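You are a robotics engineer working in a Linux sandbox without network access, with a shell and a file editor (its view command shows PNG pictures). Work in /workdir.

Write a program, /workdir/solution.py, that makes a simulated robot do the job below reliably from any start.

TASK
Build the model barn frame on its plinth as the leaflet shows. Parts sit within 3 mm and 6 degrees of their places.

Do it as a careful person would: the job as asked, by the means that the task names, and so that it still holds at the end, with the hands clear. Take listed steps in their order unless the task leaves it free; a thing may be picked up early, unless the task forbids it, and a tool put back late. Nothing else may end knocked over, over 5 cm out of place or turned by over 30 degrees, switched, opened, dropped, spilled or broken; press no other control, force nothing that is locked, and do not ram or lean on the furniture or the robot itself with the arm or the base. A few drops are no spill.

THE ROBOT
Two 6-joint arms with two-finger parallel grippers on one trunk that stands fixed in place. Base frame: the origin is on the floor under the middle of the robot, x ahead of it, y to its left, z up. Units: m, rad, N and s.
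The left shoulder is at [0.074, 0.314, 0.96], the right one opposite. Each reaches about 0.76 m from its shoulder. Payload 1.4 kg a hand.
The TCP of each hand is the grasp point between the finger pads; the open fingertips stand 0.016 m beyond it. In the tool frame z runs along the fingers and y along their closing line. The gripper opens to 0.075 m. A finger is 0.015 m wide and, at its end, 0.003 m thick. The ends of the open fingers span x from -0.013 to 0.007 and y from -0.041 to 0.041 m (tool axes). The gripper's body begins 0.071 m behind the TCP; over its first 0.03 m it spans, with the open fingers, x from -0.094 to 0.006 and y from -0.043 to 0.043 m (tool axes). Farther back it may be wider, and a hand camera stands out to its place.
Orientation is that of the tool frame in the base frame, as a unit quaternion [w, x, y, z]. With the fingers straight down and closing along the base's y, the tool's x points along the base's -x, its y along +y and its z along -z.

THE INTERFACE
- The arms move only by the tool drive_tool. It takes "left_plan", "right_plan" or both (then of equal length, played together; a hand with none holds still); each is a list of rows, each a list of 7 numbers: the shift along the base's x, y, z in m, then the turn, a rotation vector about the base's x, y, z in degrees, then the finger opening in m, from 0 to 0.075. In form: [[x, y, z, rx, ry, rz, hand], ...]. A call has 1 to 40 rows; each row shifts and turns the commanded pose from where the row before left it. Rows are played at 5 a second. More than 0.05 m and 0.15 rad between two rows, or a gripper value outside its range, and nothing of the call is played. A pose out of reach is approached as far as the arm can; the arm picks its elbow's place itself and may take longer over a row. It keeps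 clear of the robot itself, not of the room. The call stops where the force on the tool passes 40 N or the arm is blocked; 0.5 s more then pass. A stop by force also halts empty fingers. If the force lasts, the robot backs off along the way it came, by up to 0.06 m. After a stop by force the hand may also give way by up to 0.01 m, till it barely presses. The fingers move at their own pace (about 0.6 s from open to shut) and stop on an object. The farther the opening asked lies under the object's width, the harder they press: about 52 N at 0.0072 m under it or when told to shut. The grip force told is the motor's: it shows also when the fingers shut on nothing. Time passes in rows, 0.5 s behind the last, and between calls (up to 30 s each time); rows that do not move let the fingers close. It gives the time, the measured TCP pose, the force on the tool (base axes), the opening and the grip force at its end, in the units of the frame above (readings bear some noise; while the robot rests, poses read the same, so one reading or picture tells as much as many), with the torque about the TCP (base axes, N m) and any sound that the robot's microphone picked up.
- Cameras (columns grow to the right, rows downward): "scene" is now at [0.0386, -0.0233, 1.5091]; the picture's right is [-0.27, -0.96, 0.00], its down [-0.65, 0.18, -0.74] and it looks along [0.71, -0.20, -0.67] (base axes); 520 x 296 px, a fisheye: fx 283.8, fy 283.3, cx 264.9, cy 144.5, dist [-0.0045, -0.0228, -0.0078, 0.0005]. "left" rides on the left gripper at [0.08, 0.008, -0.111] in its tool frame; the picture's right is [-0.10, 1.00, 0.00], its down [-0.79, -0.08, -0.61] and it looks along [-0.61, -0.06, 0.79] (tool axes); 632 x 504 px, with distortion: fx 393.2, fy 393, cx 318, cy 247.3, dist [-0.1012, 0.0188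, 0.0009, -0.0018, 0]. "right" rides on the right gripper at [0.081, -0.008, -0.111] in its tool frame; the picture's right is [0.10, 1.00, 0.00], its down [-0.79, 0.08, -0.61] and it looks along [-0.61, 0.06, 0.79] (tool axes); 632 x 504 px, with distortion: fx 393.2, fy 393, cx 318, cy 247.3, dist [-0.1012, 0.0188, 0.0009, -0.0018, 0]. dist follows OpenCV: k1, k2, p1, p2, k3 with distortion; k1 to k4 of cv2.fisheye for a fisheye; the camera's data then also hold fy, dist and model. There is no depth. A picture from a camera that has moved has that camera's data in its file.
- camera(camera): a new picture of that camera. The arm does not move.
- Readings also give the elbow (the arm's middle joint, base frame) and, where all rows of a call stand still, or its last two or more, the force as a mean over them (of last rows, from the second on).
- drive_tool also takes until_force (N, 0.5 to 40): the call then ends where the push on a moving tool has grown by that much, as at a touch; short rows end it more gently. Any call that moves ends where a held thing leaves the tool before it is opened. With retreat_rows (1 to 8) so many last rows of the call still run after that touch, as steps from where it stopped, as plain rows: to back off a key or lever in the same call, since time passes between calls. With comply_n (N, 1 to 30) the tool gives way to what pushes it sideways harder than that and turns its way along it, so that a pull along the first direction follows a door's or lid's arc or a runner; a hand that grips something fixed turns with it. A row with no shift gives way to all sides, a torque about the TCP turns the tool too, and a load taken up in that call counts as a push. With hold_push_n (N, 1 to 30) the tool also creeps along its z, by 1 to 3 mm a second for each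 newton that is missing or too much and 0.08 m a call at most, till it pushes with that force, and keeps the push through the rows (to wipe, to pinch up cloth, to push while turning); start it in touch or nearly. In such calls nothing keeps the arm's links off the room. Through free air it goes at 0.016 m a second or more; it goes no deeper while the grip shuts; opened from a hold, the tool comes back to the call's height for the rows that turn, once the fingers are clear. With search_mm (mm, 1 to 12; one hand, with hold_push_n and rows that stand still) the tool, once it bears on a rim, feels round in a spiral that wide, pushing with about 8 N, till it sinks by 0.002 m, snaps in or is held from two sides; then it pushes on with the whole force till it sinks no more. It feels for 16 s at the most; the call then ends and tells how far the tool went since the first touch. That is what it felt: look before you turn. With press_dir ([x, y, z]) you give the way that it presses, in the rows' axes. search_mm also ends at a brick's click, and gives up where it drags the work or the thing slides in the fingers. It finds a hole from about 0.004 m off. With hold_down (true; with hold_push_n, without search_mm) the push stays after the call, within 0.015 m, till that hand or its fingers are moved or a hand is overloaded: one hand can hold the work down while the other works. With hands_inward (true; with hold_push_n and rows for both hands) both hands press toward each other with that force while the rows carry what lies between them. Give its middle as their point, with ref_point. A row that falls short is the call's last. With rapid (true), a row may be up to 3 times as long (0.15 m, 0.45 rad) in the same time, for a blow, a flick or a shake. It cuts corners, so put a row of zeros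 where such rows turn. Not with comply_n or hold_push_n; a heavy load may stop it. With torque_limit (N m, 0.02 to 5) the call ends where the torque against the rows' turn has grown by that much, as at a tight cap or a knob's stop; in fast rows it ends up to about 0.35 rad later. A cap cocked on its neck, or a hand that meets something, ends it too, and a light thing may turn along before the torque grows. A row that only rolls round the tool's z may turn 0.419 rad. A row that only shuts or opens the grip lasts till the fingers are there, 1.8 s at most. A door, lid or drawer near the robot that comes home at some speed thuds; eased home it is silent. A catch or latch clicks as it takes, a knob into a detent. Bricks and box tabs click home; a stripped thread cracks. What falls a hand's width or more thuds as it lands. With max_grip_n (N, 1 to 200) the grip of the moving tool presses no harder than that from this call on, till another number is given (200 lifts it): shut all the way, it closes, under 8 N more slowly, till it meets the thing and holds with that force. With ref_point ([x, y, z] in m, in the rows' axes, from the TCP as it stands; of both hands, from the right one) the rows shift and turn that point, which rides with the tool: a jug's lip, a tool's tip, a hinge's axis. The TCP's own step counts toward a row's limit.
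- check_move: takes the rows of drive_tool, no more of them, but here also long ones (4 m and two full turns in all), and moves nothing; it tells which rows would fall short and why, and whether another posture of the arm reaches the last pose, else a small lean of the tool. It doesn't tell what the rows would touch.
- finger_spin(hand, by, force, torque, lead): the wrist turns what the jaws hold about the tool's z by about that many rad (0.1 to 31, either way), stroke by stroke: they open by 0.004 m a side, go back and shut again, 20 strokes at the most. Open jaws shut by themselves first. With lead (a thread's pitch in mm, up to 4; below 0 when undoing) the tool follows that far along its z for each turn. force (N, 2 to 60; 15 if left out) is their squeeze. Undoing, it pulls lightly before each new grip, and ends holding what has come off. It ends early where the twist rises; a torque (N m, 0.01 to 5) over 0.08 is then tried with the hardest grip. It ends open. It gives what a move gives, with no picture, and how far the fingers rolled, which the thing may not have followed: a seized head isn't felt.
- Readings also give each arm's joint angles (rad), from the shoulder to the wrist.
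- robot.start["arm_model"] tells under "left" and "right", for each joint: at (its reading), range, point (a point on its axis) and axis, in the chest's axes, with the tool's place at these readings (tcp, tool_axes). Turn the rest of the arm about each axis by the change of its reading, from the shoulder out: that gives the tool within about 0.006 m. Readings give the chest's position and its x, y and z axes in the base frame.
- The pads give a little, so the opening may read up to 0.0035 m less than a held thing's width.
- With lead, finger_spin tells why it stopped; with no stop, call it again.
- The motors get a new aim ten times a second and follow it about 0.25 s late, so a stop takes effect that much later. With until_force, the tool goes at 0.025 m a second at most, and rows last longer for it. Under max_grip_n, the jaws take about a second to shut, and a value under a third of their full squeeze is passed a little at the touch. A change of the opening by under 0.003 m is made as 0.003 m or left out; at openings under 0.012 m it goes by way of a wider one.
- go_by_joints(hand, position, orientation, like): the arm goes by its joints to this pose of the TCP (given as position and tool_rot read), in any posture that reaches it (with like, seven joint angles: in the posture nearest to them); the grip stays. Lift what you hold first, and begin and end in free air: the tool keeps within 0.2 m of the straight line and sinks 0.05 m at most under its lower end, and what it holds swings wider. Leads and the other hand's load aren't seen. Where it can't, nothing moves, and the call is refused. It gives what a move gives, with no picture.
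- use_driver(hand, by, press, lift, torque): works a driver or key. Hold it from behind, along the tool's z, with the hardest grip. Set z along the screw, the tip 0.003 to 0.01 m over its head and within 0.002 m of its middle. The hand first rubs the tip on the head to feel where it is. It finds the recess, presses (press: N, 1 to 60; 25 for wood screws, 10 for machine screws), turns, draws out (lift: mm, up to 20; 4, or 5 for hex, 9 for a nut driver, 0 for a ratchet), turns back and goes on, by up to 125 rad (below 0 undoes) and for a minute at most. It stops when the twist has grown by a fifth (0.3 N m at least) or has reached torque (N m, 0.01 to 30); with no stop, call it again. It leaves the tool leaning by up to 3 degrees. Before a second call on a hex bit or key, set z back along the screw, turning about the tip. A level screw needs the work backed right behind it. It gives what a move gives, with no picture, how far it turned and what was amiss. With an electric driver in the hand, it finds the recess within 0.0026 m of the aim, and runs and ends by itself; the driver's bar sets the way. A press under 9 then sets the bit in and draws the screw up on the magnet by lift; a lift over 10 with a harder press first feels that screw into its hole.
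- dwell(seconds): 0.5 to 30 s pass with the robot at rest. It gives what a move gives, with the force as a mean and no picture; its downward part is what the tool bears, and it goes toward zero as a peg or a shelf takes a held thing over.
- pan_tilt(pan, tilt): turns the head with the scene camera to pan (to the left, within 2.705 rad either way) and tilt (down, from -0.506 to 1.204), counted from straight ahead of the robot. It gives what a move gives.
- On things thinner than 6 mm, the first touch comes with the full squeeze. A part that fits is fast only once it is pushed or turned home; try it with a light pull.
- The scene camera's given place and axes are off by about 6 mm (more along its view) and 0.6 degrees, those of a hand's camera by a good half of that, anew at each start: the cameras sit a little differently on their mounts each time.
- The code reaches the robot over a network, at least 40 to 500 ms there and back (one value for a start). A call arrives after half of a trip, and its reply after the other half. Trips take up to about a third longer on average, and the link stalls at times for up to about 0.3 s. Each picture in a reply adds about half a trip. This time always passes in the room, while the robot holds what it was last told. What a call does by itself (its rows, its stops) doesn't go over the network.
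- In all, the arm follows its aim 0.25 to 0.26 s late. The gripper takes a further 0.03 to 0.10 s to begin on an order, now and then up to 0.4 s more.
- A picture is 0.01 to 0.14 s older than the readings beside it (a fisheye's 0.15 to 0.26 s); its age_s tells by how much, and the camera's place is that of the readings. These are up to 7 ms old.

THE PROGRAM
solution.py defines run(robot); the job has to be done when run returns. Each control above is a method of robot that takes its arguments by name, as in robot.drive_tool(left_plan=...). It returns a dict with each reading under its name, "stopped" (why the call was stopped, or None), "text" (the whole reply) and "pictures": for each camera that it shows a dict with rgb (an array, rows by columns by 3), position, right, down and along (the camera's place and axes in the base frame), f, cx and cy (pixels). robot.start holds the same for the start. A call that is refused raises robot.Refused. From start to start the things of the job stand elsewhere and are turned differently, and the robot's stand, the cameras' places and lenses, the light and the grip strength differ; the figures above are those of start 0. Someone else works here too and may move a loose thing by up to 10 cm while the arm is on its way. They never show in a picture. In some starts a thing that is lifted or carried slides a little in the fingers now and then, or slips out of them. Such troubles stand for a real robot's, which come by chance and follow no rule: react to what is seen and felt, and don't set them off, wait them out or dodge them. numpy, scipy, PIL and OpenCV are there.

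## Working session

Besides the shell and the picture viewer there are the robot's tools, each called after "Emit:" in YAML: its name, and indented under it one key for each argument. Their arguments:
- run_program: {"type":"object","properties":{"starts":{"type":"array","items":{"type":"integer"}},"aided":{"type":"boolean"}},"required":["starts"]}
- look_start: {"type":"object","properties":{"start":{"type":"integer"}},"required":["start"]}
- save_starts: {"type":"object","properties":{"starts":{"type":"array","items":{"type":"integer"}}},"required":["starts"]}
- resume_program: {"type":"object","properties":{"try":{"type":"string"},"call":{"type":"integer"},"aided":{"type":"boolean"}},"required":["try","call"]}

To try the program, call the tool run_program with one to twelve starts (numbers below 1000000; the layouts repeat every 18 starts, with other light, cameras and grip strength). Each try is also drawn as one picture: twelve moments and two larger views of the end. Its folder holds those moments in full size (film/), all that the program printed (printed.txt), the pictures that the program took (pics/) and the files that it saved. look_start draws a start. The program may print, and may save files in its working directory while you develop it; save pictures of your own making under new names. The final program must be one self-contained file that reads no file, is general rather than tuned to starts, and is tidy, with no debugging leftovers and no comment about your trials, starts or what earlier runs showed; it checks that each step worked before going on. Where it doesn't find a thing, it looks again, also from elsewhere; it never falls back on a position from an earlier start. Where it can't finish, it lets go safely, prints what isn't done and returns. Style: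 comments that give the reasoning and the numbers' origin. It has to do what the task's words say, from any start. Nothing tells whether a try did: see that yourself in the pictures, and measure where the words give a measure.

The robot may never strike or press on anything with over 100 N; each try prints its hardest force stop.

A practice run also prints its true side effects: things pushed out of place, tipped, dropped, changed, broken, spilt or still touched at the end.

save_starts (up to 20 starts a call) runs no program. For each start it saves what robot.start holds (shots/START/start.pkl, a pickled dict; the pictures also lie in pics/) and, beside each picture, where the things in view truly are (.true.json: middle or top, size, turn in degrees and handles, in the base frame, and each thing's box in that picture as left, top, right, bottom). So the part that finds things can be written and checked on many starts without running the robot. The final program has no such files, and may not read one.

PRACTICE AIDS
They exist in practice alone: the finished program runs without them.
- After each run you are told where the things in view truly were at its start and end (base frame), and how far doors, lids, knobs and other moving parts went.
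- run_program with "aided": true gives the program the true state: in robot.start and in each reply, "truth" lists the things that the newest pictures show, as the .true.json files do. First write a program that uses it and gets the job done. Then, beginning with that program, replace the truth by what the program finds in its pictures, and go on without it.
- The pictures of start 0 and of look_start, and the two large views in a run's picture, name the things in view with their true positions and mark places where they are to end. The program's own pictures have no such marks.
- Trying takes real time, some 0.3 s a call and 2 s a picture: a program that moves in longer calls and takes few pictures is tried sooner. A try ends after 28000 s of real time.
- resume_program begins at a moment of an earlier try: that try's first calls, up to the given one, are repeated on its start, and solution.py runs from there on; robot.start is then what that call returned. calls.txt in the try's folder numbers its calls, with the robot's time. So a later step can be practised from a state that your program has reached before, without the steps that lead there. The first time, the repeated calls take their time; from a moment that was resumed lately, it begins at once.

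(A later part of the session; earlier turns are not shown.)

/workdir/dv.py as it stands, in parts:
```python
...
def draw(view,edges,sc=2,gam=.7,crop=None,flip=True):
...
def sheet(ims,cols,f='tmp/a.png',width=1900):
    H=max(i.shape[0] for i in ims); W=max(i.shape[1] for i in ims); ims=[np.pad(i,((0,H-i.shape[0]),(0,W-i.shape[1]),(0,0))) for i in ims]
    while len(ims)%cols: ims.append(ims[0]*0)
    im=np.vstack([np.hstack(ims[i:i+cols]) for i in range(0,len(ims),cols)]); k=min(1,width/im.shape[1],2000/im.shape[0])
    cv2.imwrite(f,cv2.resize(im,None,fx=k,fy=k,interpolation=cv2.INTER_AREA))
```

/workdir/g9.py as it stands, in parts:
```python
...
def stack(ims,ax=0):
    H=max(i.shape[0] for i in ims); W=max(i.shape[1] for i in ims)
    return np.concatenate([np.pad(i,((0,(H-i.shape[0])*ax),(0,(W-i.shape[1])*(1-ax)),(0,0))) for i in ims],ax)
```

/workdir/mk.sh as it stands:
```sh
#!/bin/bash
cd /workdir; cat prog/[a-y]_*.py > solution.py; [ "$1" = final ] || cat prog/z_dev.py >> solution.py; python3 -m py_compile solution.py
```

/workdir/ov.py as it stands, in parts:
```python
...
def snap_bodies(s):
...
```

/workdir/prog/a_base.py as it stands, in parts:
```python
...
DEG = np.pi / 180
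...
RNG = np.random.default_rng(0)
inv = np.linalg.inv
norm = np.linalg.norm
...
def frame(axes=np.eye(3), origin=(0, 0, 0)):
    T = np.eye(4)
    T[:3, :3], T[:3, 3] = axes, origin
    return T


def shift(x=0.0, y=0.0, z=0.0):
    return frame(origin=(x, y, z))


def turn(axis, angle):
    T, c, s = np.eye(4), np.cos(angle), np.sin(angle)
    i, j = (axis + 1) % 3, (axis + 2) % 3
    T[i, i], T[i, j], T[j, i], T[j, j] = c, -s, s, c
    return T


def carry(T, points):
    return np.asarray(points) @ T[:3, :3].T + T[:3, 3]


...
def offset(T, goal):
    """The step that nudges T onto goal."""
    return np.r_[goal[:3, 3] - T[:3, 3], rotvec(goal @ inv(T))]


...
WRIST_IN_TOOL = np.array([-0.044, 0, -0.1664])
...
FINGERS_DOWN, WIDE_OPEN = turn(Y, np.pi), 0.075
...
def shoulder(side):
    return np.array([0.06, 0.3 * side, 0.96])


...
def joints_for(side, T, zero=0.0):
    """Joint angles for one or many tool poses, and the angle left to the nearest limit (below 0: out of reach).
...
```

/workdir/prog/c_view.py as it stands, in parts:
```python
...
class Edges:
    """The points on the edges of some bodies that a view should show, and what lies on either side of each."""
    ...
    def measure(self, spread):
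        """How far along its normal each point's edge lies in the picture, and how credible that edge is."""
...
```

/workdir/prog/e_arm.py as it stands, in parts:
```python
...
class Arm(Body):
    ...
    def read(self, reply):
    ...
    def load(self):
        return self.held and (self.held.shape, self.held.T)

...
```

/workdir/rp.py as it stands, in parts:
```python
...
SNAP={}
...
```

```bash
cd /workdir; python3 - <<'E'
import pickle,numpy as np
np.set_printoptions(suppress=True,precision=1,linewidth=200)
for r in ['017_start5','017_start7']:
    st,L,S=pickle.load(open('runs/%s/log.pkl'%r,'rb')); print(r); last=None
    for s in S:
        tr=L[s['n']-1][2].get('truth') or []
        pl=[t for t in tr if t['name']=='barn plinth']
        if not pl: continue
        P=[b for b in s['things'] if b[0]=='plinth'][0][1]; out=[]
        for b in s['things']:
            if b[0]=='purlin' and b[1][2,3]>.88:
                e=(np.linalg.inv(P)@b[1])[:3,3]*1e3
                c=[P[:3,:3].T@(np.array(t['centre'])-pl[0]['centre'])*1e3 for t in tr if t['name']=='roof purlin']
                c=[x for x in c if abs(x[1]-e[1])<15 and x[2]>100]
                out.append('%s est %.1f true %s'%(b[2][:4],e[0],'%.1f'%c[0][0] if c else '?'))
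        if out: print('  ',s['n'],' | '.join(out))
E
```

```text
017_start5
   350 hand est -0.4 true 0.8
   353 hand est -0.2 true 1.7
   356 hand est -1.0 true 1.8
   359 hand est -0.3 true 2.8
   361 hand est -0.5 true 2.8
   364 roof est 0.1 true 2.8
   366 roof est 1.9 true 2.7
   368 roof est 1.9 true 2.7
   371 roof est 1.9 true 2.7
   373 roof est 1.9 true 2.7
   376 roof est 1.9 true 2.7
   378 hand est -0.9 true -0.7 | roof est 2.0 true 2.7
   381 hand est 1.3 true -1.7 | roof est 2.0 true 2.7
   384 hand est 5.8 true 0.3 | roof est 2.0 true 3.7
   387 hand est 5.9 true -3.7 | roof est 2.0 true 6.7
   390 hand est 7.3 true -7.8 | roof est 4.0 true 8.7
   392 hand est 1.6 true -13.8 | roof est 2.6 true 7.7
   394 hand est -3.0 true -15.8 | roof est 1.5 true 6.7
   398 hand est 1.3 true -13.8 | roof est 3.9 true 6.7
   401 hand est 3.5 true -13.8 | roof est 3.7 true 6.7
   404 hand est 1.0 true -15.8 | roof est 3.7 true 6.7
   407 hand est -0.2 true -17.8 | roof est 3.6 true 6.7
   409 hand est 1.1 true -15.8 | roof est 3.6 true 6.7
   413 hand est 0.5 true -16.8 | roof est 3.5 true 6.7
   416 hand est -1.0 true -17.7 | roof est 3.4 true 6.7
   418 hand est -1.0 true -17.8 | roof est 3.3 true 6.7
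   421 roof est -0.6 true -17.7 | roof est 4.0 true 6.7
   423 roof est -1.0 true -17.7 | roof est 4.0 true 6.7
   426 roof est -1.0 true -17.7 | roof est 7.4 true 6.7
   429 roof est -1.0 true -17.7 | roof est 7.5 true 6.7
   431 roof est -1.0 true -17.7 | roof est 8.2 true 6.7
   435 roof est -1.0 true -17.7 | roof est 8.4 true 6.7
   437 roof est -1.0 true -17.7 | roof est 8.8 true 6.7
   440 roof est -1.0 true -17.8 | hand est 7.3 true 4.7
   442 roof est -0.9 true -17.8 | hand est 1.5 true -1.3
   445 roof est -0.9 true -17.8 | hand est -1.6 true -4.3
   448 roof est -0.9 true -17.8 | hand est 0.1 true -2.3
   450 roof est -5.4 true -17.8 | hand est -1.1 true -3.3
   454 roof est -0.9 true -17.7 | hand est -0.1 true -2.3
   457 roof est -0.9 true -17.7 | hand est 1.5 true -0.3
   459 roof est -0.7 true -17.8 | hand est -0.3 true -2.3
   462 roof est -0.9 true -17.8 | roof est -0.4 true -2.2
   464 roof est -0.9 true -17.7 | roof est -2.4 true -2.2
   467 roof est -0.9 true -17.8 | roof est -2.4 true -2.2
   470 roof est -0.9 true -17.8 | roof est -2.4 true -2.2
   473 roof est -0.9 true -17.8 | roof est -2.4 true -2.2
   476 roof est -0.9 true -17.8 | roof est -2.4 true -2.2
   478 roof est -0.9 true -17.8 | roof est -2.4 true -2.2
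   481 roof est -0.9 true -17.8 | roof est -2.4 true -2.2
   483 roof est -0.9 true -17.8 | roof est -2.4 true -2.2
   486 roof est -0.9 true -17.8 | roof est -2.4 true -2.2
   489 roof est -0.9 true -17.8 | roof est -2.4 true -2.2
   492 roof est -0.9 true -17.8 | roof est -2.4 true -2.2
   495 roof est -0.9 true -17.8 | roof est -2.4 true -2.2
   497 roof est -1.6 true -17.7 | roof est -3.1 true -2.2
   500 roof est -0.9 true -17.7 | roof est -2.4 true -2.3
   502 roof est -0.9 true -17.7 | roof est -2.4 true -2.3
   505 roof est -0.9 true -17.7 | roof est -2.4 true -2.3
   508 roof est -0.9 true -17.7 | roof est -2.4 true -2.3
   511 roof est -0.9 true -17.7 | roof est -2.4 true -2.3
   514 roof est -0.9 true -17.7 | roof est -2.4 true -2.3
   516 roof est -0.9 true -17.7 | roof est -2.4 true -2.3
   519 roof est -0.9 true -17.7 | roof est -2.4 true -2.3
   522 roof est -0.9 true -17.7 | roof est -2.4 true -2.3
   525 roof est -0.9 true -17.7 | roof est -2.5 true -2.3
   528 roof est -0.9 true -17.7 | roof est -2.5 true -2.3
   531 roof est -0.9 true -17.7 | roof est -2.5 true -2.3
   534 roof est -0.9 true -17.7 | roof est -2.5 true -2.3
   536 roof est -0.8 true -17.7 | roof est -2.4 true -2.3
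   539 roof est -0.9 true -17.7 | roof est -2.5 true -2.3
   541 roof est -1.0 true -17.7 | roof est -2.5 true -2.3
   544 roof est -0.9 true -17.7 | roof est -2.6 true -2.3
017_start7
   372 hand est 1.6 true 1.7
   375 hand est -0.8 true 0.6
   377 hand est -0.5 true 0.6
   380 roof est -0.4 true 0.6
   382 roof est 0.1 true 0.6
   384 roof est 0.1 true 0.6
   387 roof est 0.1 true 0.6
   390 roof est 0.1 true 0.6
   392 roof est 0.0 true 0.6
   395 roof est 0.0 true 0.6
   397 hand est 1.1 true -3.8 | roof est 0.1 true 0.6
   400 hand est 2.1 true -2.7 | roof est 0.1 true 2.7
   403 hand est 5.0 true -3.6 | roof est 0.1 true 2.7
   406 hand est 3.5 true -4.5 | roof est 0.1 true 1.8
   409 hand est 3.8 true -5.5 | roof est -0.7 true 1.8
   411 hand est -5.0 true -9.4 | roof est -0.6 true 0.8
   413 hand est -6.3 true -10.4 | roof est -2.2 true 0.9
   417 hand est -1.3 true -14.4 | roof est -0.7 true 1.6
   420 hand est -0.3 true -12.7 | roof est -0.4 true 3.7
   423 hand est -1.6 true -14.6 | roof est -0.5 true 3.6
   426 hand est -2.0 true -15.6 | roof est -0.5 true 3.6
   428 hand est -1.6 true -13.5 | roof est -2.9 true 2.8
   431 roof est 0.8 true -12.6 | roof est 3.0 true 3.6
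   433 roof est 0.9 true -12.6 | roof est 3.3 true 3.6
   435 roof est 0.8 true -12.6 | roof est 3.3 true 3.6
   438 roof est 0.9 true -12.6 | roof est 3.3 true 3.6
   441 roof est 0.9 true -12.6 | roof est 3.3 true 3.6
   443 roof est 0.9 true -12.6 | roof est 3.3 true 3.6
   446 roof est 0.9 true -12.6 | hand est 3.9 true 4.6
   448 roof est 0.8 true -12.6 | hand est -0.1 true 0.6
   451 roof est 0.8 true -12.6 | hand est -1.7 true -1.4
   454 roof est 0.8 true -12.6 | hand est -0.2 true 0.7
   456 roof est 0.4 true -12.6 | hand est -1.6 true -0.4
   460 roof est 0.8 true -12.6 | hand est 0.5 true 1.6
   463 roof est 0.8 true -12.6 | hand est -0.4 true 0.6
   465 roof est 0.5 true -12.6 | hand est -1.0 true -0.4
   468 roof est 0.8 true -12.6 | roof est -0.7 true 0.6
   470 roof est 0.9 true -12.6 | roof est -0.2 true 0.6
   472 roof est 0.9 true -12.6 | roof est -0.2 true 0.6
   475 roof est 0.8 true -12.6 | roof est -0.2 true 0.6
   478 roof est 0.8 true -12.6 | roof est -0.2 true 0.6
   480 roof est 0.8 true -12.6 | roof est -0.2 true 0.6
   483 roof est 0.8 true -12.6 | roof est -0.2 true 0.6
   485 roof est 0.8 true -12.6 | roof est -0.2 true 0.6
   488 roof est 0.8 true -12.6 | roof est -0.2 true 0.6
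   490 roof est 1.0 true -12.6 | roof est -0.0 true 0.6
   493 roof est 0.8 true -12.6 | roof est -0.2 true 0.6
   495 roof est 0.8 true -12.6 | roof est -0.2 true 0.6
   497 roof est 0.8 true -12.6 | roof est -0.2 true 0.6
   500 roof est 0.8 true -12.6 | roof est -0.2 true 0.6
   502 roof est 0.8 true -12.6 | roof est -0.2 true 0.6
   505 roof est 0.8 true -12.6 | roof est -0.2 true 0.6
   508 roof est 0.8 true -12.6 | roof est -0.2 true 0.6
   511 roof est 0.8 true -12.6 | roof est -0.2 true 0.6
   514 roof est 0.8 true -12.6 | roof est -0.2 true 0.6
   516 roof est 0.5 true -13.5 | roof est -0.6 true -0.3
   519 roof est 0.8 true -13.6 | roof est -0.2 true -0.4
   521 roof est 0.8 true -13.6 | roof est -0.2 true -0.4
   524 roof est 0.8 true -13.6 | roof est -0.3 true -0.4
```

```bash
cd /workdir; python3 ov.py runs/017_start5 -c 3 378 381 384 390 401 423; python3 - <<'E'
import pickle,numpy as np
st,L,S=pickle.load(open('runs/017_start5/log.pkl','rb'))
for n in range(376,402):
    e=L[n-1][2]
    if e.get('truth') and L[n-1][0]=='camera': print(n,[(t['centre'],t['yaw'],t['tilt']) for t in e['truth'] if t['name']=='roof purlin'])
    elif 'right_force' in e: print('   ',n,e['right_position'],e['right_force'],e['right_grip_width'],e['right_gripper_force'])
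E
```

```text
376 [([0.49, -0.252, 0.8], 0.0, 1), ([0.436, 0.011, 0.902], 89.0, 0)]
    377 [0.3582, 0.0438, 0.9571] [6.4, 5.6, 1.6] 0.0092 36.2
378 [([0.36, 0.015, 0.946], 90.0, 1), ([0.436, 0.011, 0.902], 89.0, 0)]
    379 [0.354, 0.0449, 0.9272] [1.0, -0.9, 1.9] 0.0092 36.5
    380 [0.3593, 0.0433, 0.9303] [5.8, 6.5, 1.1] 0.0092 36.5
381 [([0.359, 0.016, 0.919], 90.0, 1), ([0.436, 0.011, 0.902], 89.0, 0)]
    382 [0.3571, 0.0448, 0.9497] [5.5, 6.9, 0.8] 0.0092 36.6
    383 [0.3595, 0.041, 0.9328] [-0.2, 0.2, 4.0] 0.0092 36.1
384 [([0.358, 0.014, 0.921], 88.0, 6), ([0.436, 0.01, 0.902], 89.0, 0)]
    385 [0.3546, 0.0515, 0.9535] [4.7, 4.7, 0.6] 0.0092 36.4
    386 [0.3623, 0.0446, 0.9337] [-0.6, 0.7, 4.0] 0.0092 36.3
387 [([0.36, 0.018, 0.922], 88.0, 6), ([0.438, 0.007, 0.903], 90.0, 0)]
    388 [0.3552, 0.0544, 0.9501] [3.7, 3.3, 1.0] 0.0092 36.3
    389 [0.3625, 0.0486, 0.9324] [-0.9, 0.9, 3.3] 0.0092 36.6
390 [([0.361, 0.022, 0.921], 88.0, 5), ([0.438, 0.005, 0.903], 90.0, 0)]
    391 [0.3651, 0.055, 0.9162] [-0.5, 0.2, 4.9] 0.0092 32.3
392 [([0.364, 0.028, 0.909], 89.0, 1), ([0.44, 0.006, 0.902], 89.0, 0)]
    393 [0.3631, 0.0591, 0.9132] [-0.4, -1.3, 4.2] 0.0092 32.0
394 [([0.364, 0.03, 0.906], 88.0, 3), ([0.44, 0.007, 0.903], 89.0, 0)]
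    395 [0.3616, 0.0566, 0.9302] [-0.1, 0.2, -3.6] 0.0092 31.8
    396 [0.357, 0.0598, 0.9488] [0.5, -0.3, -2.9] 0.0092 31.8
    397 [0.3645, 0.0558, 0.9295] [-0.7, 1.1, 2.1] 0.0092 32.0
398 [([0.363, 0.028, 0.923], 88.0, 3), ([0.436, 0.007, 0.902], 89.0, 0)]
    399 [0.3573, 0.0592, 0.9466] [6.3, 4.0, 0.7] 0.0092 32.1
    400 [0.3625, 0.0546, 0.9233] [-1.8, -0.7, 1.6] 0.0092 32.5
401 [([0.362, 0.028, 0.915], 90.0, 1), ([0.436, 0.007, 0.902], 89.0, 0)]
```

View /workdir/tmp/a.png

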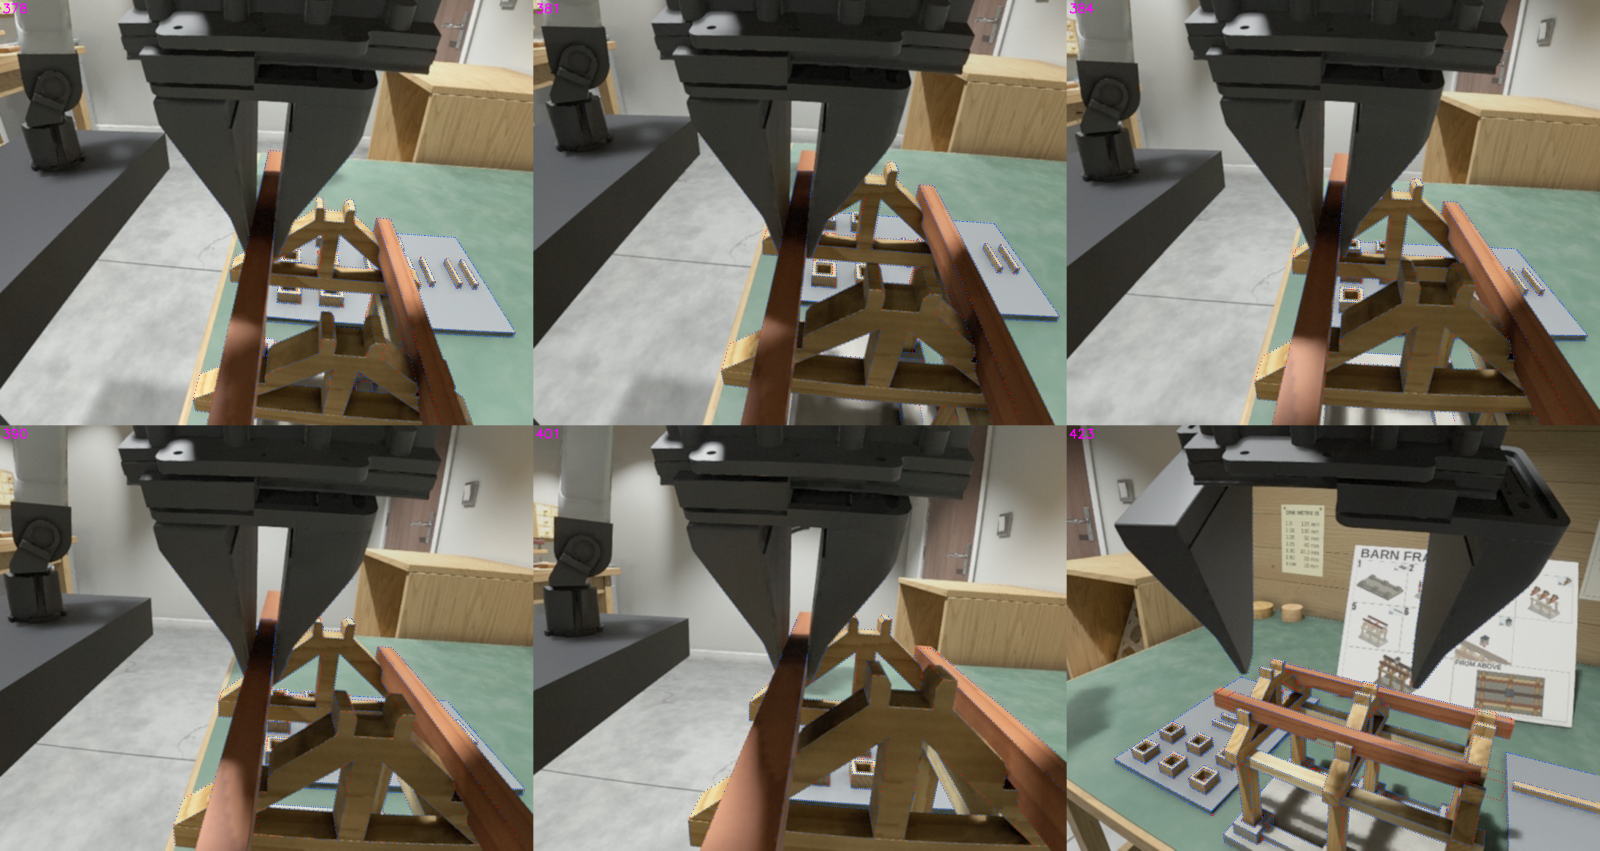

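```bash
cd /workdir; cat > x3.py <<'E'
import sys
args=sys.argv[1:]; sys.argv=sys.argv[:1]
exec(open('ov.py').read())
ims=[]
for r,n0,n in (('runs/017_start5',378,381),('runs/017_start7',397,400)):
    st,L=load(r); S={s['n']:s for s in SNAP[r]}
    i=[i for i,b in enumerate(S[n]['things']) if b[2]=='hand' and b[0]=='purlin'][0]
    for mode in (0,1):
        w,v,B,O=snap_bodies(S[n])
        if mode==0: B[i].T=S[n]['eye']@inv(S[n0]['eye'])@S[n0]['things'][i][1]
        e=Edges(v,[B[i]],[b for b in B+O if b is not B[i]]); print(n,mode,len(e.owner),e.measure(.8)[1].mean())
        ims.append(draw(v,e,4,crop=(220,160,350,504)))
sheet(ims,4,width=1600)
E
python3 x3.py; grep -E '^(39[57]|40[0369]) ' runs/017_start7/log.txt | cut -c1-170
```

```text
381 0 104 0.6070075310893325
381 1 115 0.7973045715490487
400 0 106 0.7077905575607275
400 1 107 0.7366779452217495
395 r  pick  d[0.4 0.4 0.1] slip[-0.5 -0.1 -1.5][-0.4  0.7  0.1] purlin:102/0.67 low 
397 r  put   d[ 0.1  0.6 -0.5] err[-2.8 -1.3 42.6][-6.  -0.5  1.4] slip[6.3 0.2 0.4][ 0.1  6.  -0.8] purlin:108/0.83 low post:41/0.37
400 r  put   d[-0.3  0.2  0.7] err[-3.  -2.3 19.2][-0.4 -0.  -0.5] slip[ 0.2  0.  -0.3][-0.   0.1  0. ] purlin:107/0.74 low 
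403 r  put   d[-1.2  0.2 -0.9] err[-2.2 -5.3 17.6][-3.4  0.7 -0.5] slip[ 3.2  0.1 -2.8][-0.4  3.  -0. ] purlin:110/0.80 low 
406 r  put   d[-1.   0.2 -0.3] err[-0.2 -3.7 19.5][-0.2  0.5  0. ] slip[ 0.7  0.  -0.6][-0.  -0.1  0.1] purlin:108/0.75 low purl:167/0.40
409 r  put   d[-1.3 -0.1 -0.4] err[-0.2 -4.  18.7][-0.3 -0.3 -0.1] slip[ 0.7 -0.  -0.5][-0.  -0.1  0. ] purlin:109/0.71 low 
```

View /workdir/tmp/a.png

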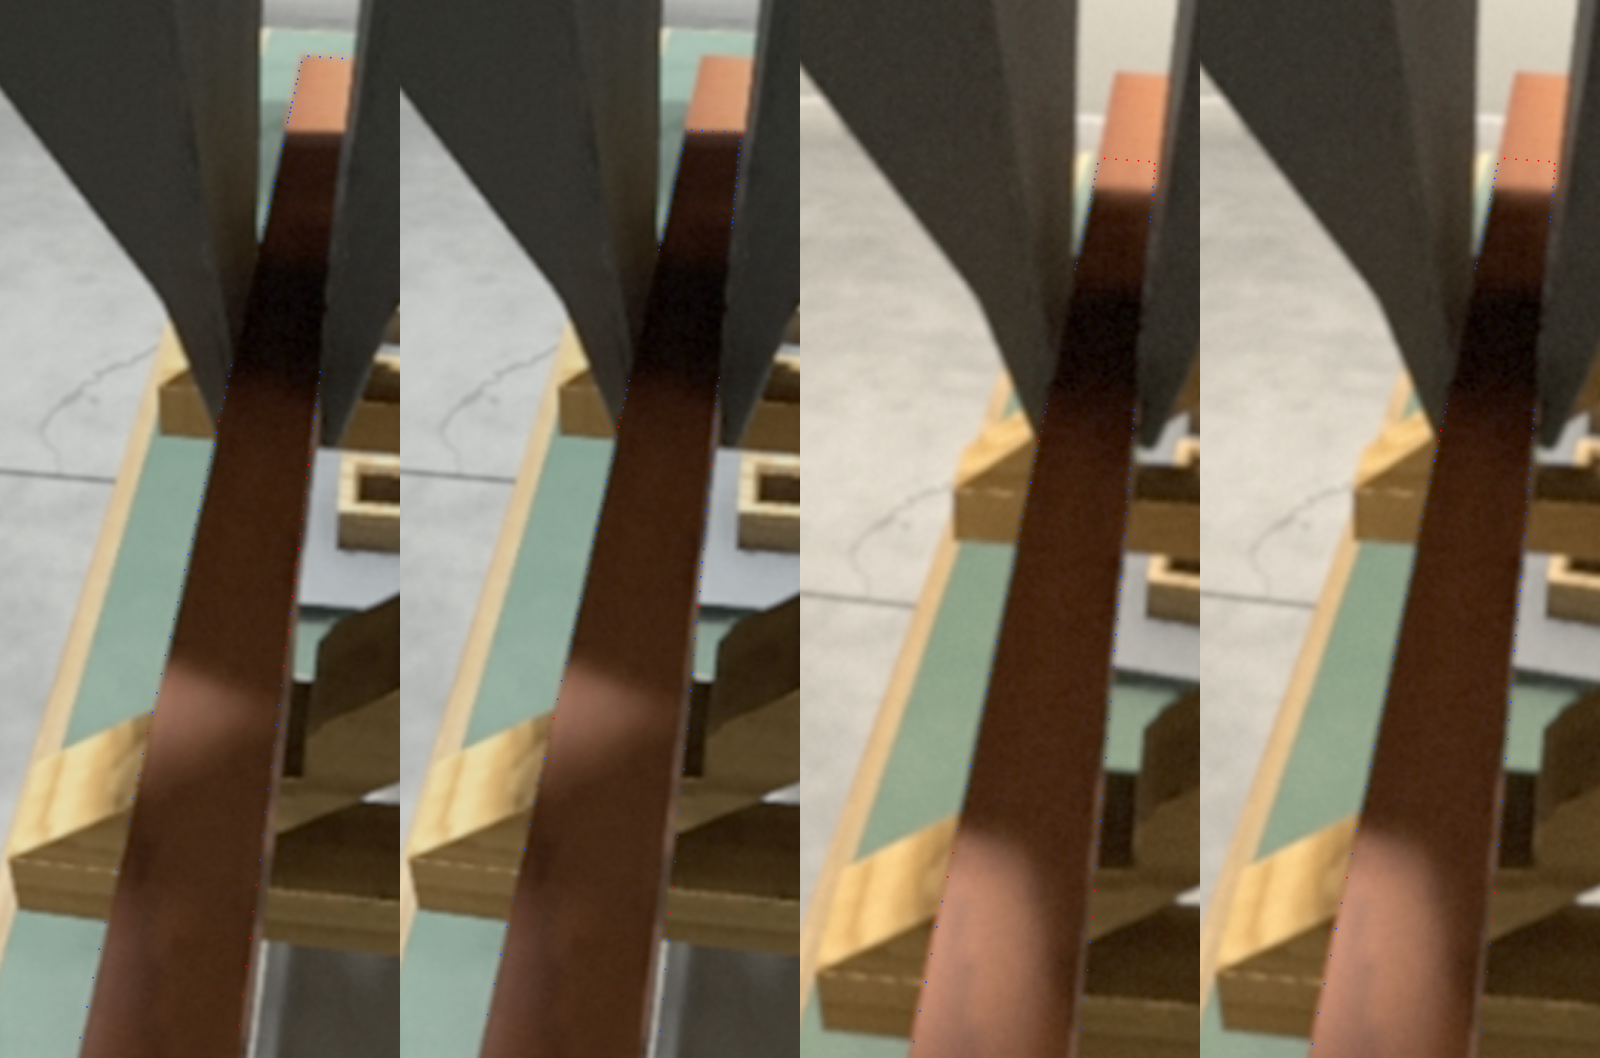

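```bash
cd /workdir; cat > x4.py <<'E'
# true vs estimated tilt of held beams per look
import sys,glob,pickle,numpy as np
NAME={'plate':('wall plate',5),'purlin':('roof purlin',8),'ridge':('ridge beam',11)}
for r in sys.argv[1:]:
    try: st,L,S=pickle.load(open(r+'/log.pkl','rb'))
    except Exception: continue
    out=[]; prev=None
    for s in S:
        tr=L[s['n']-1][2].get('truth') or []
        held=[b for b in s['things'] if b[2]=='hand' and b[0] in NAME]
        if not held: prev=None; continue
        k,T=held[0][:2]; c=T[:3,3]+T[:3,2]*NAME[k][1]*1e-3
        t=sorted([t for t in tr if t['name']==NAME[k][0]],key=lambda t:np.linalg.norm(t['centre']-c))
        if not t: continue
        if prev is None: out.append([k]); prev=1
        out[-1].append((t[0]['tilt'],round(np.degrees(np.arccos(T[2,2])))))
    for o in out:
        if max(max(x) for x in o[1:])>=3: print(r[5:],o[0],' '.join('%d/%d'%x for x in o[1:14]))
E
python3 x4.py runs/01[567]_*; grep -v '^ *[0-9]' runs/017_start11/log.txt | tail -12 | cut -c1-150;  python3 - <<'E'
import pickle
st,L,S=pickle.load(open('/workdir/runs/017_start11/log.pkl','rb'))
for i,(n,kw,e) in enumerate(L):
    if any('reach' in k for k in e): print(i+1,len(kw['right_plan']),{k:v for k,v in e.items() if 'reach' in k},e['right_joint angles'],e['right_position'],e['text'][:500]); break
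E
```

```text
015_start16 purlin 0/0 4/7 1/0 0/0
015_start2 plate 1/1 0/1 1/1 0/0 3/3 4/4 4/4 0/1 0/0 0/0 1/0 0/0 0/1
015_start2 purlin 0/1 4/4 1/0 0/0 0/0 0/0 1/0 2/1 3/2 3/2 3/2 1/1 1/1
015_start2 purlin 0/1 1/0 1/1 1/0 1/0 1/0 1/1 1/1 1/1 1/2 1/0 2/0 2/0
016_start0 purlin 0/0 1/0 1/0 1/1 1/1 1/0 1/0 0/0 1/1 1/0 0/0 0/0 1/0
016_start1 plate 1/1 3/4 1/0 1/0 0/0
016_start1 plate 0/0 4/3 1/0 1/0
016_start9 plate 1/1 3/4 1/1 0/0 1/0 0/0
016_start9 plate 0/0 1/0 2/1 1/0 1/0 0/1 0/0 0/0 0/0 0/0 0/1 0/0 0/0
017_start17 plate 1/1 1/1 1/0 0/0 0/0 1/0 5/5 6/5 7/6 1/0 0/0
017_start17 ridge 3/3 1/0 0/1 0/0 0/0 1/1
017_start25 purlin 1/1 3/4 0/0 0/0 0/0 1/0 1/0
017_start25 ridge 1/1 4/4 1/0 0/0
017_start33 plate 0/0 1/1 1/0 1/0 2/2 4/5 1/1 2/2 2/2 4/4 1/0 3/3 5/5
017_start5 purlin 1/1 1/0 1/7 6/3 6/3 5/3 1/2 3/7 3/4 1/0 1/0 1/0 1/0
017_start6 ridge 1/2 1/0 1/3 2/0 2/0 2/0 2/0
017_start7 purlin 0/1 1/6 6/0 5/3 7/1 6/0 3/3 2/4 2/8 6/4 2/1 2/1 3/1
017_start7 ridge 4/3 1/0 1/0 1/1
guess purlin [ 436.6 -184.   757. ] yaw -0 up [-0.  0.  1.] (0.6s)
guess purlin [ 434.3 -223.2  757. ] yaw -0 up [-0.  0.  1.] (0.6s)
guess ridge [ 482.3 -294.7  748. ] yaw 22 up [0. 0. 1.] (0.6s)
guess plate [ 434.7 -141.9  757. ] yaw -0 up [-0.  0.  1.] (0.6s)
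guess plate [438.8 -98.4 757. ] yaw 0 up [0. 0. 1.] (0.6s)
guess lantern [ 316.3 -358.6  753. ] yaw -145 up [-1.  -0.   0.1] (1.0s)
adopt lantern False [ 316.3 -358.6  753. ] yaw -145 up [-1.  -0.   0.1] (1.2s)
guess lantern [ 311.  -356.   753.1] yaw -12 up [-0.  1.  0.] (1.5s)
adopt lantern True [ 310.4 -358.3  754.9] yaw -98 up [-1.  0.  0.] (1.8s)
  x verify the right arm stopped: out of reach
Looking again: the right arm stopped: out of reach
Not finished: the parts cannot all be found. Not in place: 6 x post, 2 x plate, 3 x truss, 2 x purlin, 1 x ridge, 1 x lantern
18 29 {'right hand out of reach, approached as far as the arm can': "row 22 (row 22: the arm would meet the robot's body; short by 0.003 m and 0.052 rad)"} [-0.36, -0.656, 0.0, 2.646, 0.686, 1.546, -0.356] [0.2229, -0.3734, 0.8905] time_s: 70.3
left_position: [0.2561, 0.4568, 0.9552]
left_tool_rot: [-0.009, -0.034, 0.999, -0.017]
left_force: [2.7, 1.0, 0.2]
left_torque: [0.07, 0.0, 0.02]
left_grip_width: 0.075
left_gripper_force: 0.0
left_joint angles: [-0.599, 0.098, 0.0, 1.826, 1.253, 1.552, -0.531]
left_elbow: [0.0981, 0.3261, 1.2231]
right_position: [0.2229, -0.3734, 0.8905]
right_tool_rot: [0.22, -0.001, 0.973, -0.07]
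right_force: [2.9, -3.3, 2.2]
right_torque: [0.07, 0.07, 0.07]
right_grip_width: 0.075
right_gripper_
```

```bash
cd /workdir; cat > x5.py <<'E'
# stats of beams' cross edges
import sys
args=sys.argv[1:]; sys.argv=sys.argv[:1]
exec(open('ov.py').read())
NAME={'plate':('wall plate',5),'purlin':('roof purlin',8),'ridge':('ridge beam',11)}
rows=[]
for r in args[1:]:
    st,L=load(r)
    for s in SNAP[r]:
        tr=L[s['n']-1][2].get('truth') or []
        if not any(b[0] in NAME and b[3][0]>=60 for b in s['things']): continue
        w,v,B,O=snap_bodies(s); e=Edges(v,B,O); wt=e.measure(.8)[1]
        for i,b in enumerate(B):
            if b.kind in NAME and (e.owner==i).sum()>=60:
                m=e.owner==i; idx=np.array([norm(b.shape.points-p,axis=1).argmin() for p in e.local[m]]); cross=np.abs(b.shape.tangents[idx,0])<.9
                end=np.abs(e.local[m][:,0])>.111
                T=b.T; c=T[:3,3]+T[:3,2]*NAME[b.kind][1]*1e-3; d=[(np.array(t['centre'])-c) for t in tr if t['name']==NAME[b.kind][0]]
                err=min(d,key=norm)@T[:3,0]*1e3 if d else np.nan
                rows.append((r[5:],s['n'],b.kind,s['things'][i][2],m.sum(),wt[m].mean(),cross.sum(),wt[m][cross].sum()/max(cross.sum(),1),(cross&end).sum(),wt[m][cross&end].sum()/max((cross&end).sum(),1),err))
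pickle.dump(rows,open(args[0],'wb'))
E
python3 x5.py tmp/r1.pkl runs/017_start{5,17,25,33} & python3 x5.py tmp/r2.pkl runs/017_start{7,6,15} runs/016_start1; wait; cat > x6.py <<'E'
import pickle,numpy as np
np.set_printoptions(suppress=True,precision=2,linewidth=200)
R=pickle.load(open('tmp/r1.pkl','rb'))+pickle.load(open('tmp/r2.pkl','rb'))
for k in('plate','purlin','ridge'):
  for grp,f in(('held',lambda r:r[3]=='hand'),('roof',lambda r:r[3]=='roof' and abs(r[10])<10),('roofBAD',lambda r:r[3]=='roof' and abs(r[10])>=10),('tray',lambda r:r[3] in('tray','table'))):
    for lo,hi in((0,3),(3,8),(8,16),(16,999)):
        v=np.array([r[9] for r in R if r[2]==k and f(r) and lo<=r[8]<hi])
        if len(v): print(k,grp,lo,len(v),np.percentile(v,[2,10,25,50,90]) if lo else '')
E
python3 x6.py
```

```text
plate held 0 6 
plate held 3 83 [0.01 0.16 0.64 0.76 0.92]
plate held 8 4 [0.36 0.48 0.7  0.85 0.88]
plate held 16 13 [0.54 0.63 0.7  0.72 0.87]
plate roof 0 217 
plate roof 3 27 [0.21 0.35 0.52 0.73 0.93]
plate roof 8 87 [0.47 0.58 0.65 0.74 0.88]
plate roof 16 43 [0.59 0.64 0.68 0.72 0.86]
plate roofBAD 3 1 [0.04 0.04 0.04 0.04 0.04]
plate tray 0 96 
plate tray 3 111 [0.33 0.49 0.62 0.76 0.92]
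plate tray 8 328 [0.37 0.49 0.62 0.7  0.8 ]
plate tray 16 171 [0.51 0.59 0.64 0.69 0.78]
purlin held 0 9 
purlin held 3 96 [0.01 0.5  0.69 0.8  0.95]
purlin held 16 15 [0.67 0.68 0.72 0.77 0.88]
purlin roof 0 53 
purlin roof 3 89 [0.28 0.6  0.66 0.71 0.89]
purlin roof 8 100 [0.14 0.31 0.68 0.78 0.85]
purlin roof 16 24 [0.43 0.58 0.7  0.84 0.9 ]
purlin roofBAD 0 8 
purlin roofBAD 3 17 [0.   0.01 0.01 0.02 0.17]
purlin roofBAD 8 28 [0.   0.01 0.01 0.03 0.07]
purlin roofBAD 16 2 [0.08 0.1  0.12 0.17 0.25]
purlin tray 0 113 
purlin tray 3 135 [0.39 0.62 0.71 0.76 0.88]
purlin tray 8 597 [0.55 0.68 0.74 0.79 0.87]
purlin tray 16 149 [0.54 0.63 0.7  0.77 0.83]
ridge held 3 31 [0.55 0.58 0.78 0.81 0.87]
ridge held 8 5 [0.69 0.69 0.7  0.81 0.83]
ridge held 16 9 [0.7  0.72 0.77 0.78 0.85]
ridge roof 0 8 
ridge roof 3 14 [0.5  0.58 0.64 0.78 0.9 ]
ridge roof 8 7 [0.13 0.38 0.64 0.76 0.88]
ridge roof 16 42 [0.26 0.52 0.63 0.8  0.91]
ridge tray 0 37 
ridge tray 3 56 [0.49 0.58 0.69 0.74 0.95]
ridge tray 8 221 [0.54 0.67 0.73 0.8  0.86]
ridge tray 16 181 [0.5  0.65 0.73 0.81 0.91]
```

```bash
cd /workdir; sed -i 's/r\[9\] for r in R if r\[2\]==k and f(r) and lo<=r\[8\]<hi/r[7] for r in R if r[2]==k and f(r) and lo<=r[6]<hi/' x6.py; python3 x6.py | grep -E 'held|BAD|roof'; cat prog/a_base.py > solution.py; cat >> solution.py <<'E'
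import pickle
def run(robot):
    s=robot.start; w,x,y,z=s['right_tool_rot']; T0=frame(Rotation.from_quat([x,y,z,w]).as_matrix(),s['right_position']); out=[]
    while len(out)<900:
        T=shift(*RNG.uniform((.1,-.6,.76),(.4,.25,1.1)))@turn(Z,RNG.uniform(-2.6,2.6))@turn(Y,RNG.uniform(-1.05,.7))@FINGERS_DOWN
        q,m=joints_for(-1,T)
        if m<.02: continue
        wr=carry(T,WRIST_IN_TOOL)
        if wr[0]>.26 and RNG.random()<.9: continue
        d=offset(T0,T)
        try: r=robot.check_move(right_plan=[[*map(float,np.r_[d[:3],d[3:]/DEG]),.075]])['text']
        except robot.Refused as e: r='REF '+str(e)
        out.append((T,q,r))
    pickle.dump(out,open('probe.pkl','wb'))
E
```

```text
plate held 3 1 [0.56 0.56 0.56 0.56 0.56]
plate held 8 13 [0.21 0.31 0.45 0.64 0.82]
plate held 16 92 [0.5  0.69 0.77 0.84 0.91]
plate roof 0 171 
plate roof 3 57 [0.05 0.22 0.35 0.54 0.85]
plate roof 8 36 [0.6  0.61 0.66 0.73 0.9 ]
plate roof 16 110 [0.52 0.6  0.67 0.7  0.83]
plate roofBAD 8 1 [0.02 0.02 0.02 0.02 0.02]
purlin held 0 8 
purlin held 3 97 [0.02 0.35 0.64 0.78 0.95]
purlin held 16 15 [0.67 0.68 0.72 0.77 0.88]
purlin roof 0 43 
purlin roof 3 95 [0.4  0.57 0.65 0.72 0.91]
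purlin roof 8 98 [0.12 0.3  0.61 0.73 0.83]
purlin roof 16 30 [0.44 0.63 0.74 0.83 0.89]
purlin roofBAD 0 8 
purlin roofBAD 3 14 [0.01 0.01 0.03 0.07 0.22]
purlin roofBAD 8 31 [0.   0.01 0.04 0.08 0.13]
purlin roofBAD 16 2 [0.11 0.12 0.15 0.19 0.25]
ridge held 8 31 [0.58 0.64 0.76 0.8  0.85]
ridge held 16 14 [0.72 0.75 0.77 0.78 0.86]
ridge roof 0 2 
ridge roof 3 6 [0.58 0.59 0.61 0.7  0.82]
ridge roof 8 17 [0.42 0.63 0.67 0.76 0.88]
ridge roof 16 46 [0.28 0.47 0.61 0.74 0.89]
```

Emit:
run_program:
  starts: [0]
  aided: true

```text
start 0: the program ran to its end; ended at 274 s after 900 calls; force stops 0; side effects: none; picture: runs/018_start0/film.png
truly, at the start (base frame, m): barn plinth middle [0.561, 0.108, 0.755], turned -97.0 degrees; barn post middle [0.433, 0.42, 0.805], turned -90.0 degrees; barn post middle [0.433, 0.365, 0.805], turned -90.0 degrees; barn post middle [0.432, 0.31, 0.805], turned -90.0 degrees; barn post middle [0.481, 0.419, 0.805], turned -90.0 degrees; barn post middle [0.481, 0.364, 0.805], turned -90.0 degrees; barn post middle [0.48, 0.309, 0.805], turned -90.0 degrees; wall plate middle [0.547, -0.069, 0.762], turned -4.0 degrees; wall plate middle [0.544, -0.113, 0.762], turned -4.0 degrees; roof truss middle [0.545, 0.364, 0.782], turned -90.0 degrees; roof truss middle [0.6, 0.364, 0.782], turned -90.0 degrees; roof truss middle [0.655, 0.364, 0.782], turned -90.0 degrees; roof purlin middle [0.542, -0.155, 0.765], turned -4.0 degrees; roof purlin middle [0.539, -0.195, 0.765], turned -4.0 degrees; ridge beam middle [0.536, -0.235, 0.768], turned -4.0 degrees; roof lantern middle [0.404, -0.279, 0.772], turned 14.0 degrees
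truly, at the end (base frame, m): barn plinth middle [0.561, 0.108, 0.755], turned -97.0 degrees; barn post middle [0.433, 0.42, 0.805], turned -90.0 degrees; barn post middle [0.433, 0.365, 0.805], turned -90.0 degrees; barn post middle [0.432, 0.31, 0.805], turned -90.0 degrees; barn post middle [0.481, 0.419, 0.805], turned -90.0 degrees; barn post middle [0.481, 0.364, 0.805], turned -90.0 degrees; barn post middle [0.48, 0.309, 0.805], turned -90.0 degrees; wall plate middle [0.547, -0.069, 0.762], turned -4.0 degrees; wall plate middle [0.544, -0.113, 0.762], turned -4.0 degrees; roof truss middle [0.545, 0.364, 0.782], turned -90.0 degrees; roof truss middle [0.6, 0.364, 0.782], turned -90.0 degrees; roof truss middle [0.655, 0.364, 0.782], turned -90.0 degrees; roof purlin middle [0.542, -0.155, 0.765], turned -4.0 degrees; roof purlin middle [0.539, -0.195, 0.765], turned -4.0 degrees; ridge beam middle [0.536, -0.235, 0.768], turned -4.0 degrees; roof lantern middle [0.404, -0.279, 0.772], turned 14.0 degrees
```

```bash
cd /workdir; ./mk.sh; cat > x7.py <<'E'
exec(open('prog/a_base.py').read())
import pickle,re
np.set_printoptions(suppress=True,precision=2,linewidth=200)
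P=pickle.load(open('runs/018_start0/probe.pkl','rb'))
C=collections.Counter(re.sub(r'-?[\d.]+','#',r)[:230] for _,_,r in P)
for k,v in C.most_common(7): print(v,repr(k))
E
python3 x7.py
```

```text
608 'every row is in reach'
171 "right hand would fall short: row # (row #: the arm would meet the robot's body; short by # m and # rad; no clear posture reaches the last pose from here)"
85 "right hand would fall short: row # (row #: the arm would meet the robot's body; short by # m and # rad; no clear posture reaches the last pose from here; it does with the tool turned by [#, #, #] rad about the base axes)"
24 "right hand would fall short: row # (row #: the arm would meet the robot's body; short by # m and # rad; another posture of the arm reaches the last pose)"
9 'right hand would fall short: row # (row #: joint # at its end (# is at the shoulder); short by # m and # rad; another posture of the arm reaches the last pose)'
2 'right hand would fall short: row # (row #: the arm would meet the other arm; short by # m and # rad; no clear posture reaches the last pose from here; it does with the tool turned by [#, #, #] rad about the base axes)'
1 'right hand would fall short: row # (row #: the arm would meet the other arm; short by # m and # rad; no clear posture reaches the last pose from here)'
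```

```bash
cd /workdir; cat >> x7.py <<'E'
import cv2
bad=np.array(['body' in r and 'no clear' in r for _,_,r in P]); ok=np.array(['every' in r for _,_,r in P])
T=np.array([p[0] for p in P]); Q=np.array([p[1] for p in P]); W=np.array([carry(t,WRIST_IN_TOOL) for t in T])
im=np.full((900,1500,3),255,np.uint8)
def plot(x,y,ox,oy,xr,yr,lab):
    cv2.rectangle(im,(ox,oy),(ox+480,oy+420),(0,0,0)); cv2.putText(im,lab+str(xr)+str(yr),(ox+5,oy+15),0,.5,(0,0,0))
    for a,b,k,o in zip(x,y,bad,ok):
        cv2.circle(im,(int(ox+480*(a-xr[0])/(xr[1]-xr[0])),int(oy+420-420*(b-yr[0])/(yr[1]-yr[0]))),3,(0,0,255) if k else (0,160,0) if o else (255,100,0),-1)
plot(W[:,1],W[:,0],10,10,(-.7,.3),(0,.5),'wrist y,x'); plot(T[:,1,3],T[:,0,3],500,10,(-.7,.3),(0,.5),'tcp y,x'); plot(Q[:,1],Q[:,2],1000,10,(-1.6,1.6),(1,3.2),'q2,q3')
plot(Q[:,0],Q[:,2],10,450,(-2.6,2.6),(1,3.2),'q1,q3'); r=norm((W-shoulder(-1))[:,:2],axis=1); plot(r,W[:,2],500,450,(0,.5),(.8,1.3),'r,z wrist'); plot(Q[:,3],Q[:,2],1000,450,(-1.6,1.6),(1,3.2),'q4,q3')
cv2.imwrite('tmp/a.png',im)
E
python3 x7.py >/dev/null
```

```text
(no output)
```

View /workdir/tmp/a.png

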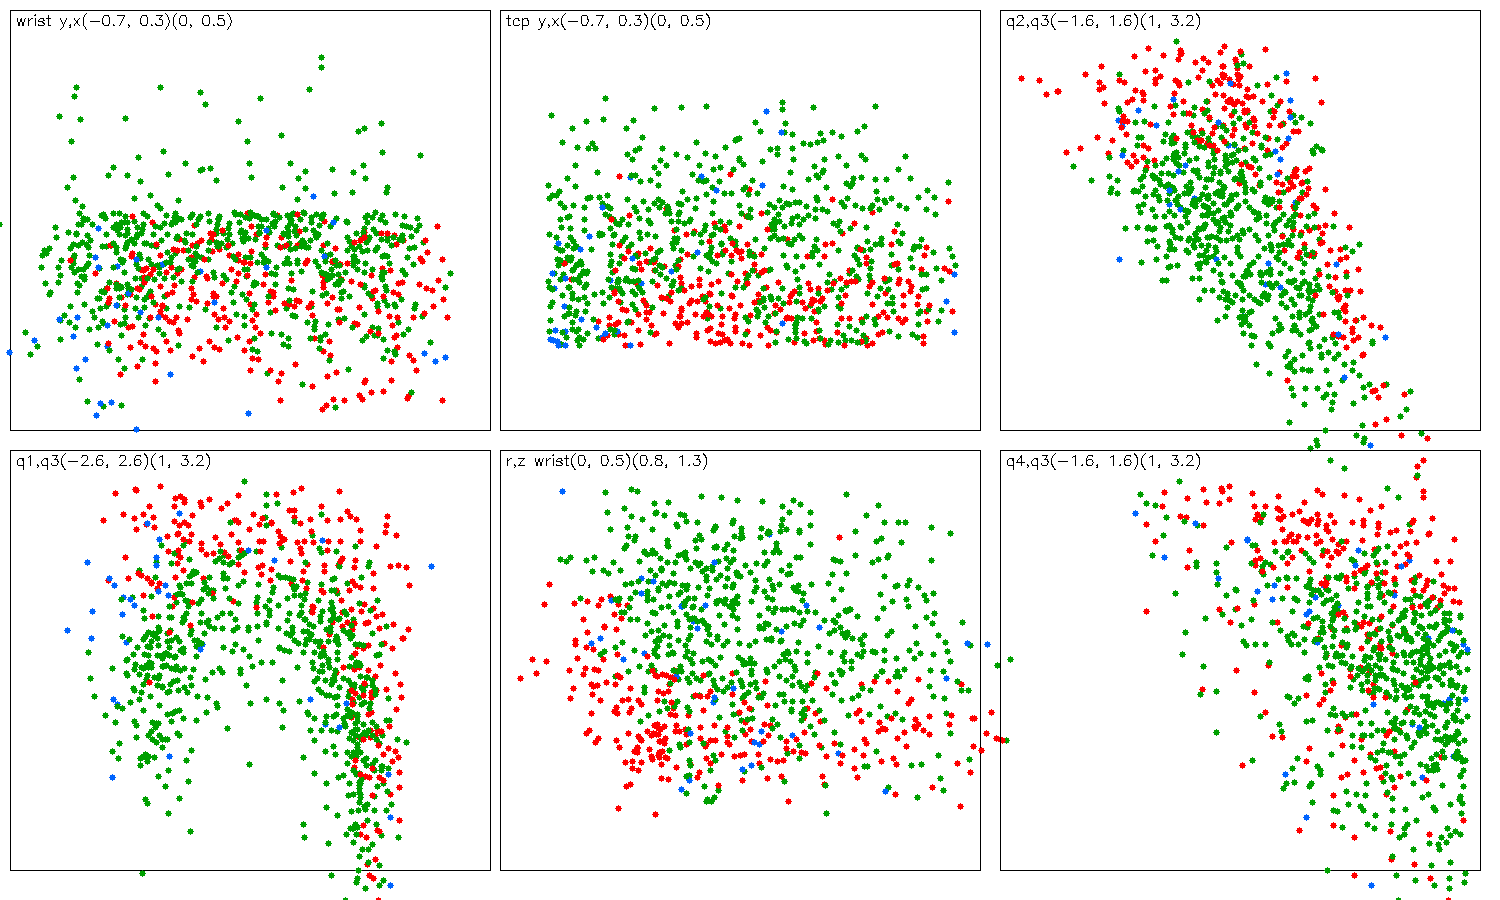

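```bash
cd /workdir; cat > x8.py <<'E'
exec(open('x7.py').read().split('im=np.full')[0].replace("for k,v in C.most_common(7): print(v,repr(k))",""))
from scipy.optimize import differential_evolution as de
H=np.array([[0,0,0],[.08,0,-.111],[-.08,0,-.08],[-.044,0,-.166],[-.11,0,-.17]])
pts=np.einsum('nij,kj->nki',T[:,:3,:3],H)+T[:,None,:3,3]
use=bad|ok
def gap(p,pts=pts):
    x0,y0,z0,rs,zs=p[:5]; r=np.r_[0,p[5:9]]
    d=np.stack([pts[...,0]-x0,np.abs(pts[...,1])-y0,pts[...,2]-z0],-1); box=np.where((d>0).any(-1),norm(np.maximum(d,0),axis=-1),d.max(-1))
    s=pts-[.06,-.3,zs]; s[...,2]=np.maximum(s[...,2],0); sh=norm(s,axis=-1)-rs
    return np.minimum(box,sh).__sub__(r).min(1)
def loss(p):
    g=gap(p); return (np.log1p(np.exp(g[bad]/.004)).sum()*3+np.log1p(np.exp(-g[ok]/.004)).sum())
r=de(loss,[(0,.25),(.2,.6),(.7,1),(0,.2),(.8,1.3)]+[(0,.08)]*4,seed=0,maxiter=150,popsize=15,tol=1e-4); p=r.x; np.set_printoptions(precision=3)
g=gap(p); print(p,r.fun,'bad passed',(g[bad]>0).sum(),np.sort(g[bad])[-6:],'ok refused',(g[ok]<0).sum(),np.sort(g[ok])[:6])
import glob
for f in glob.glob('runs/017*/log.pkl'):
    L=pickle.load(open(f,'rb'))[1]; G=[]
    for n,kw,e in L:
        for h,sg in(('left',-1),('right',1)):
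            if h+'_plan' in kw:
                w,x,y,z=e[h+'_tool_rot']; t=frame(Rotation.from_quat([x,y,z,w]).as_matrix(),e[h+'_position']); G.append(carry(t,H)*[1,sg,1])
    print(f[5:16],np.sort(gap(p,np.array(G)))[[0,1,2,3,10,30]])
E
python3 x8.py
```

```text
[0.202 0.48  0.879 0.107 0.932 0.    0.033 0.001 0.   ] 296.55514596779454 bad passed 13 [0.005 0.006 0.006 0.009 0.017 0.157] ok refused 39 [-0.028 -0.028 -0.022 -0.021 -0.021 -0.018]
017_start25 [0.051 0.053 0.054 0.056 0.094 0.113]
017_start33 [0.075 0.077 0.084 0.085 0.095 0.115]
017_start15 [0.076 0.077 0.091 0.092 0.096 0.126]
017_start7/ [0.054 0.055 0.056 0.058 0.093 0.111]Traceback (most recent call last):
  File "/workdir/x8.py", line 22, in <module>
    print(f[5:16],np.sort(gap(p,np.array(G)))[[0,1,2,3,10,30]])
                  ~~~~~~~~~~~~~~~~~~~~~~~~~~~^^^^^^^^^^^^^^^^^
IndexError: index 30 is out of bounds for axis 0 with size 29
```

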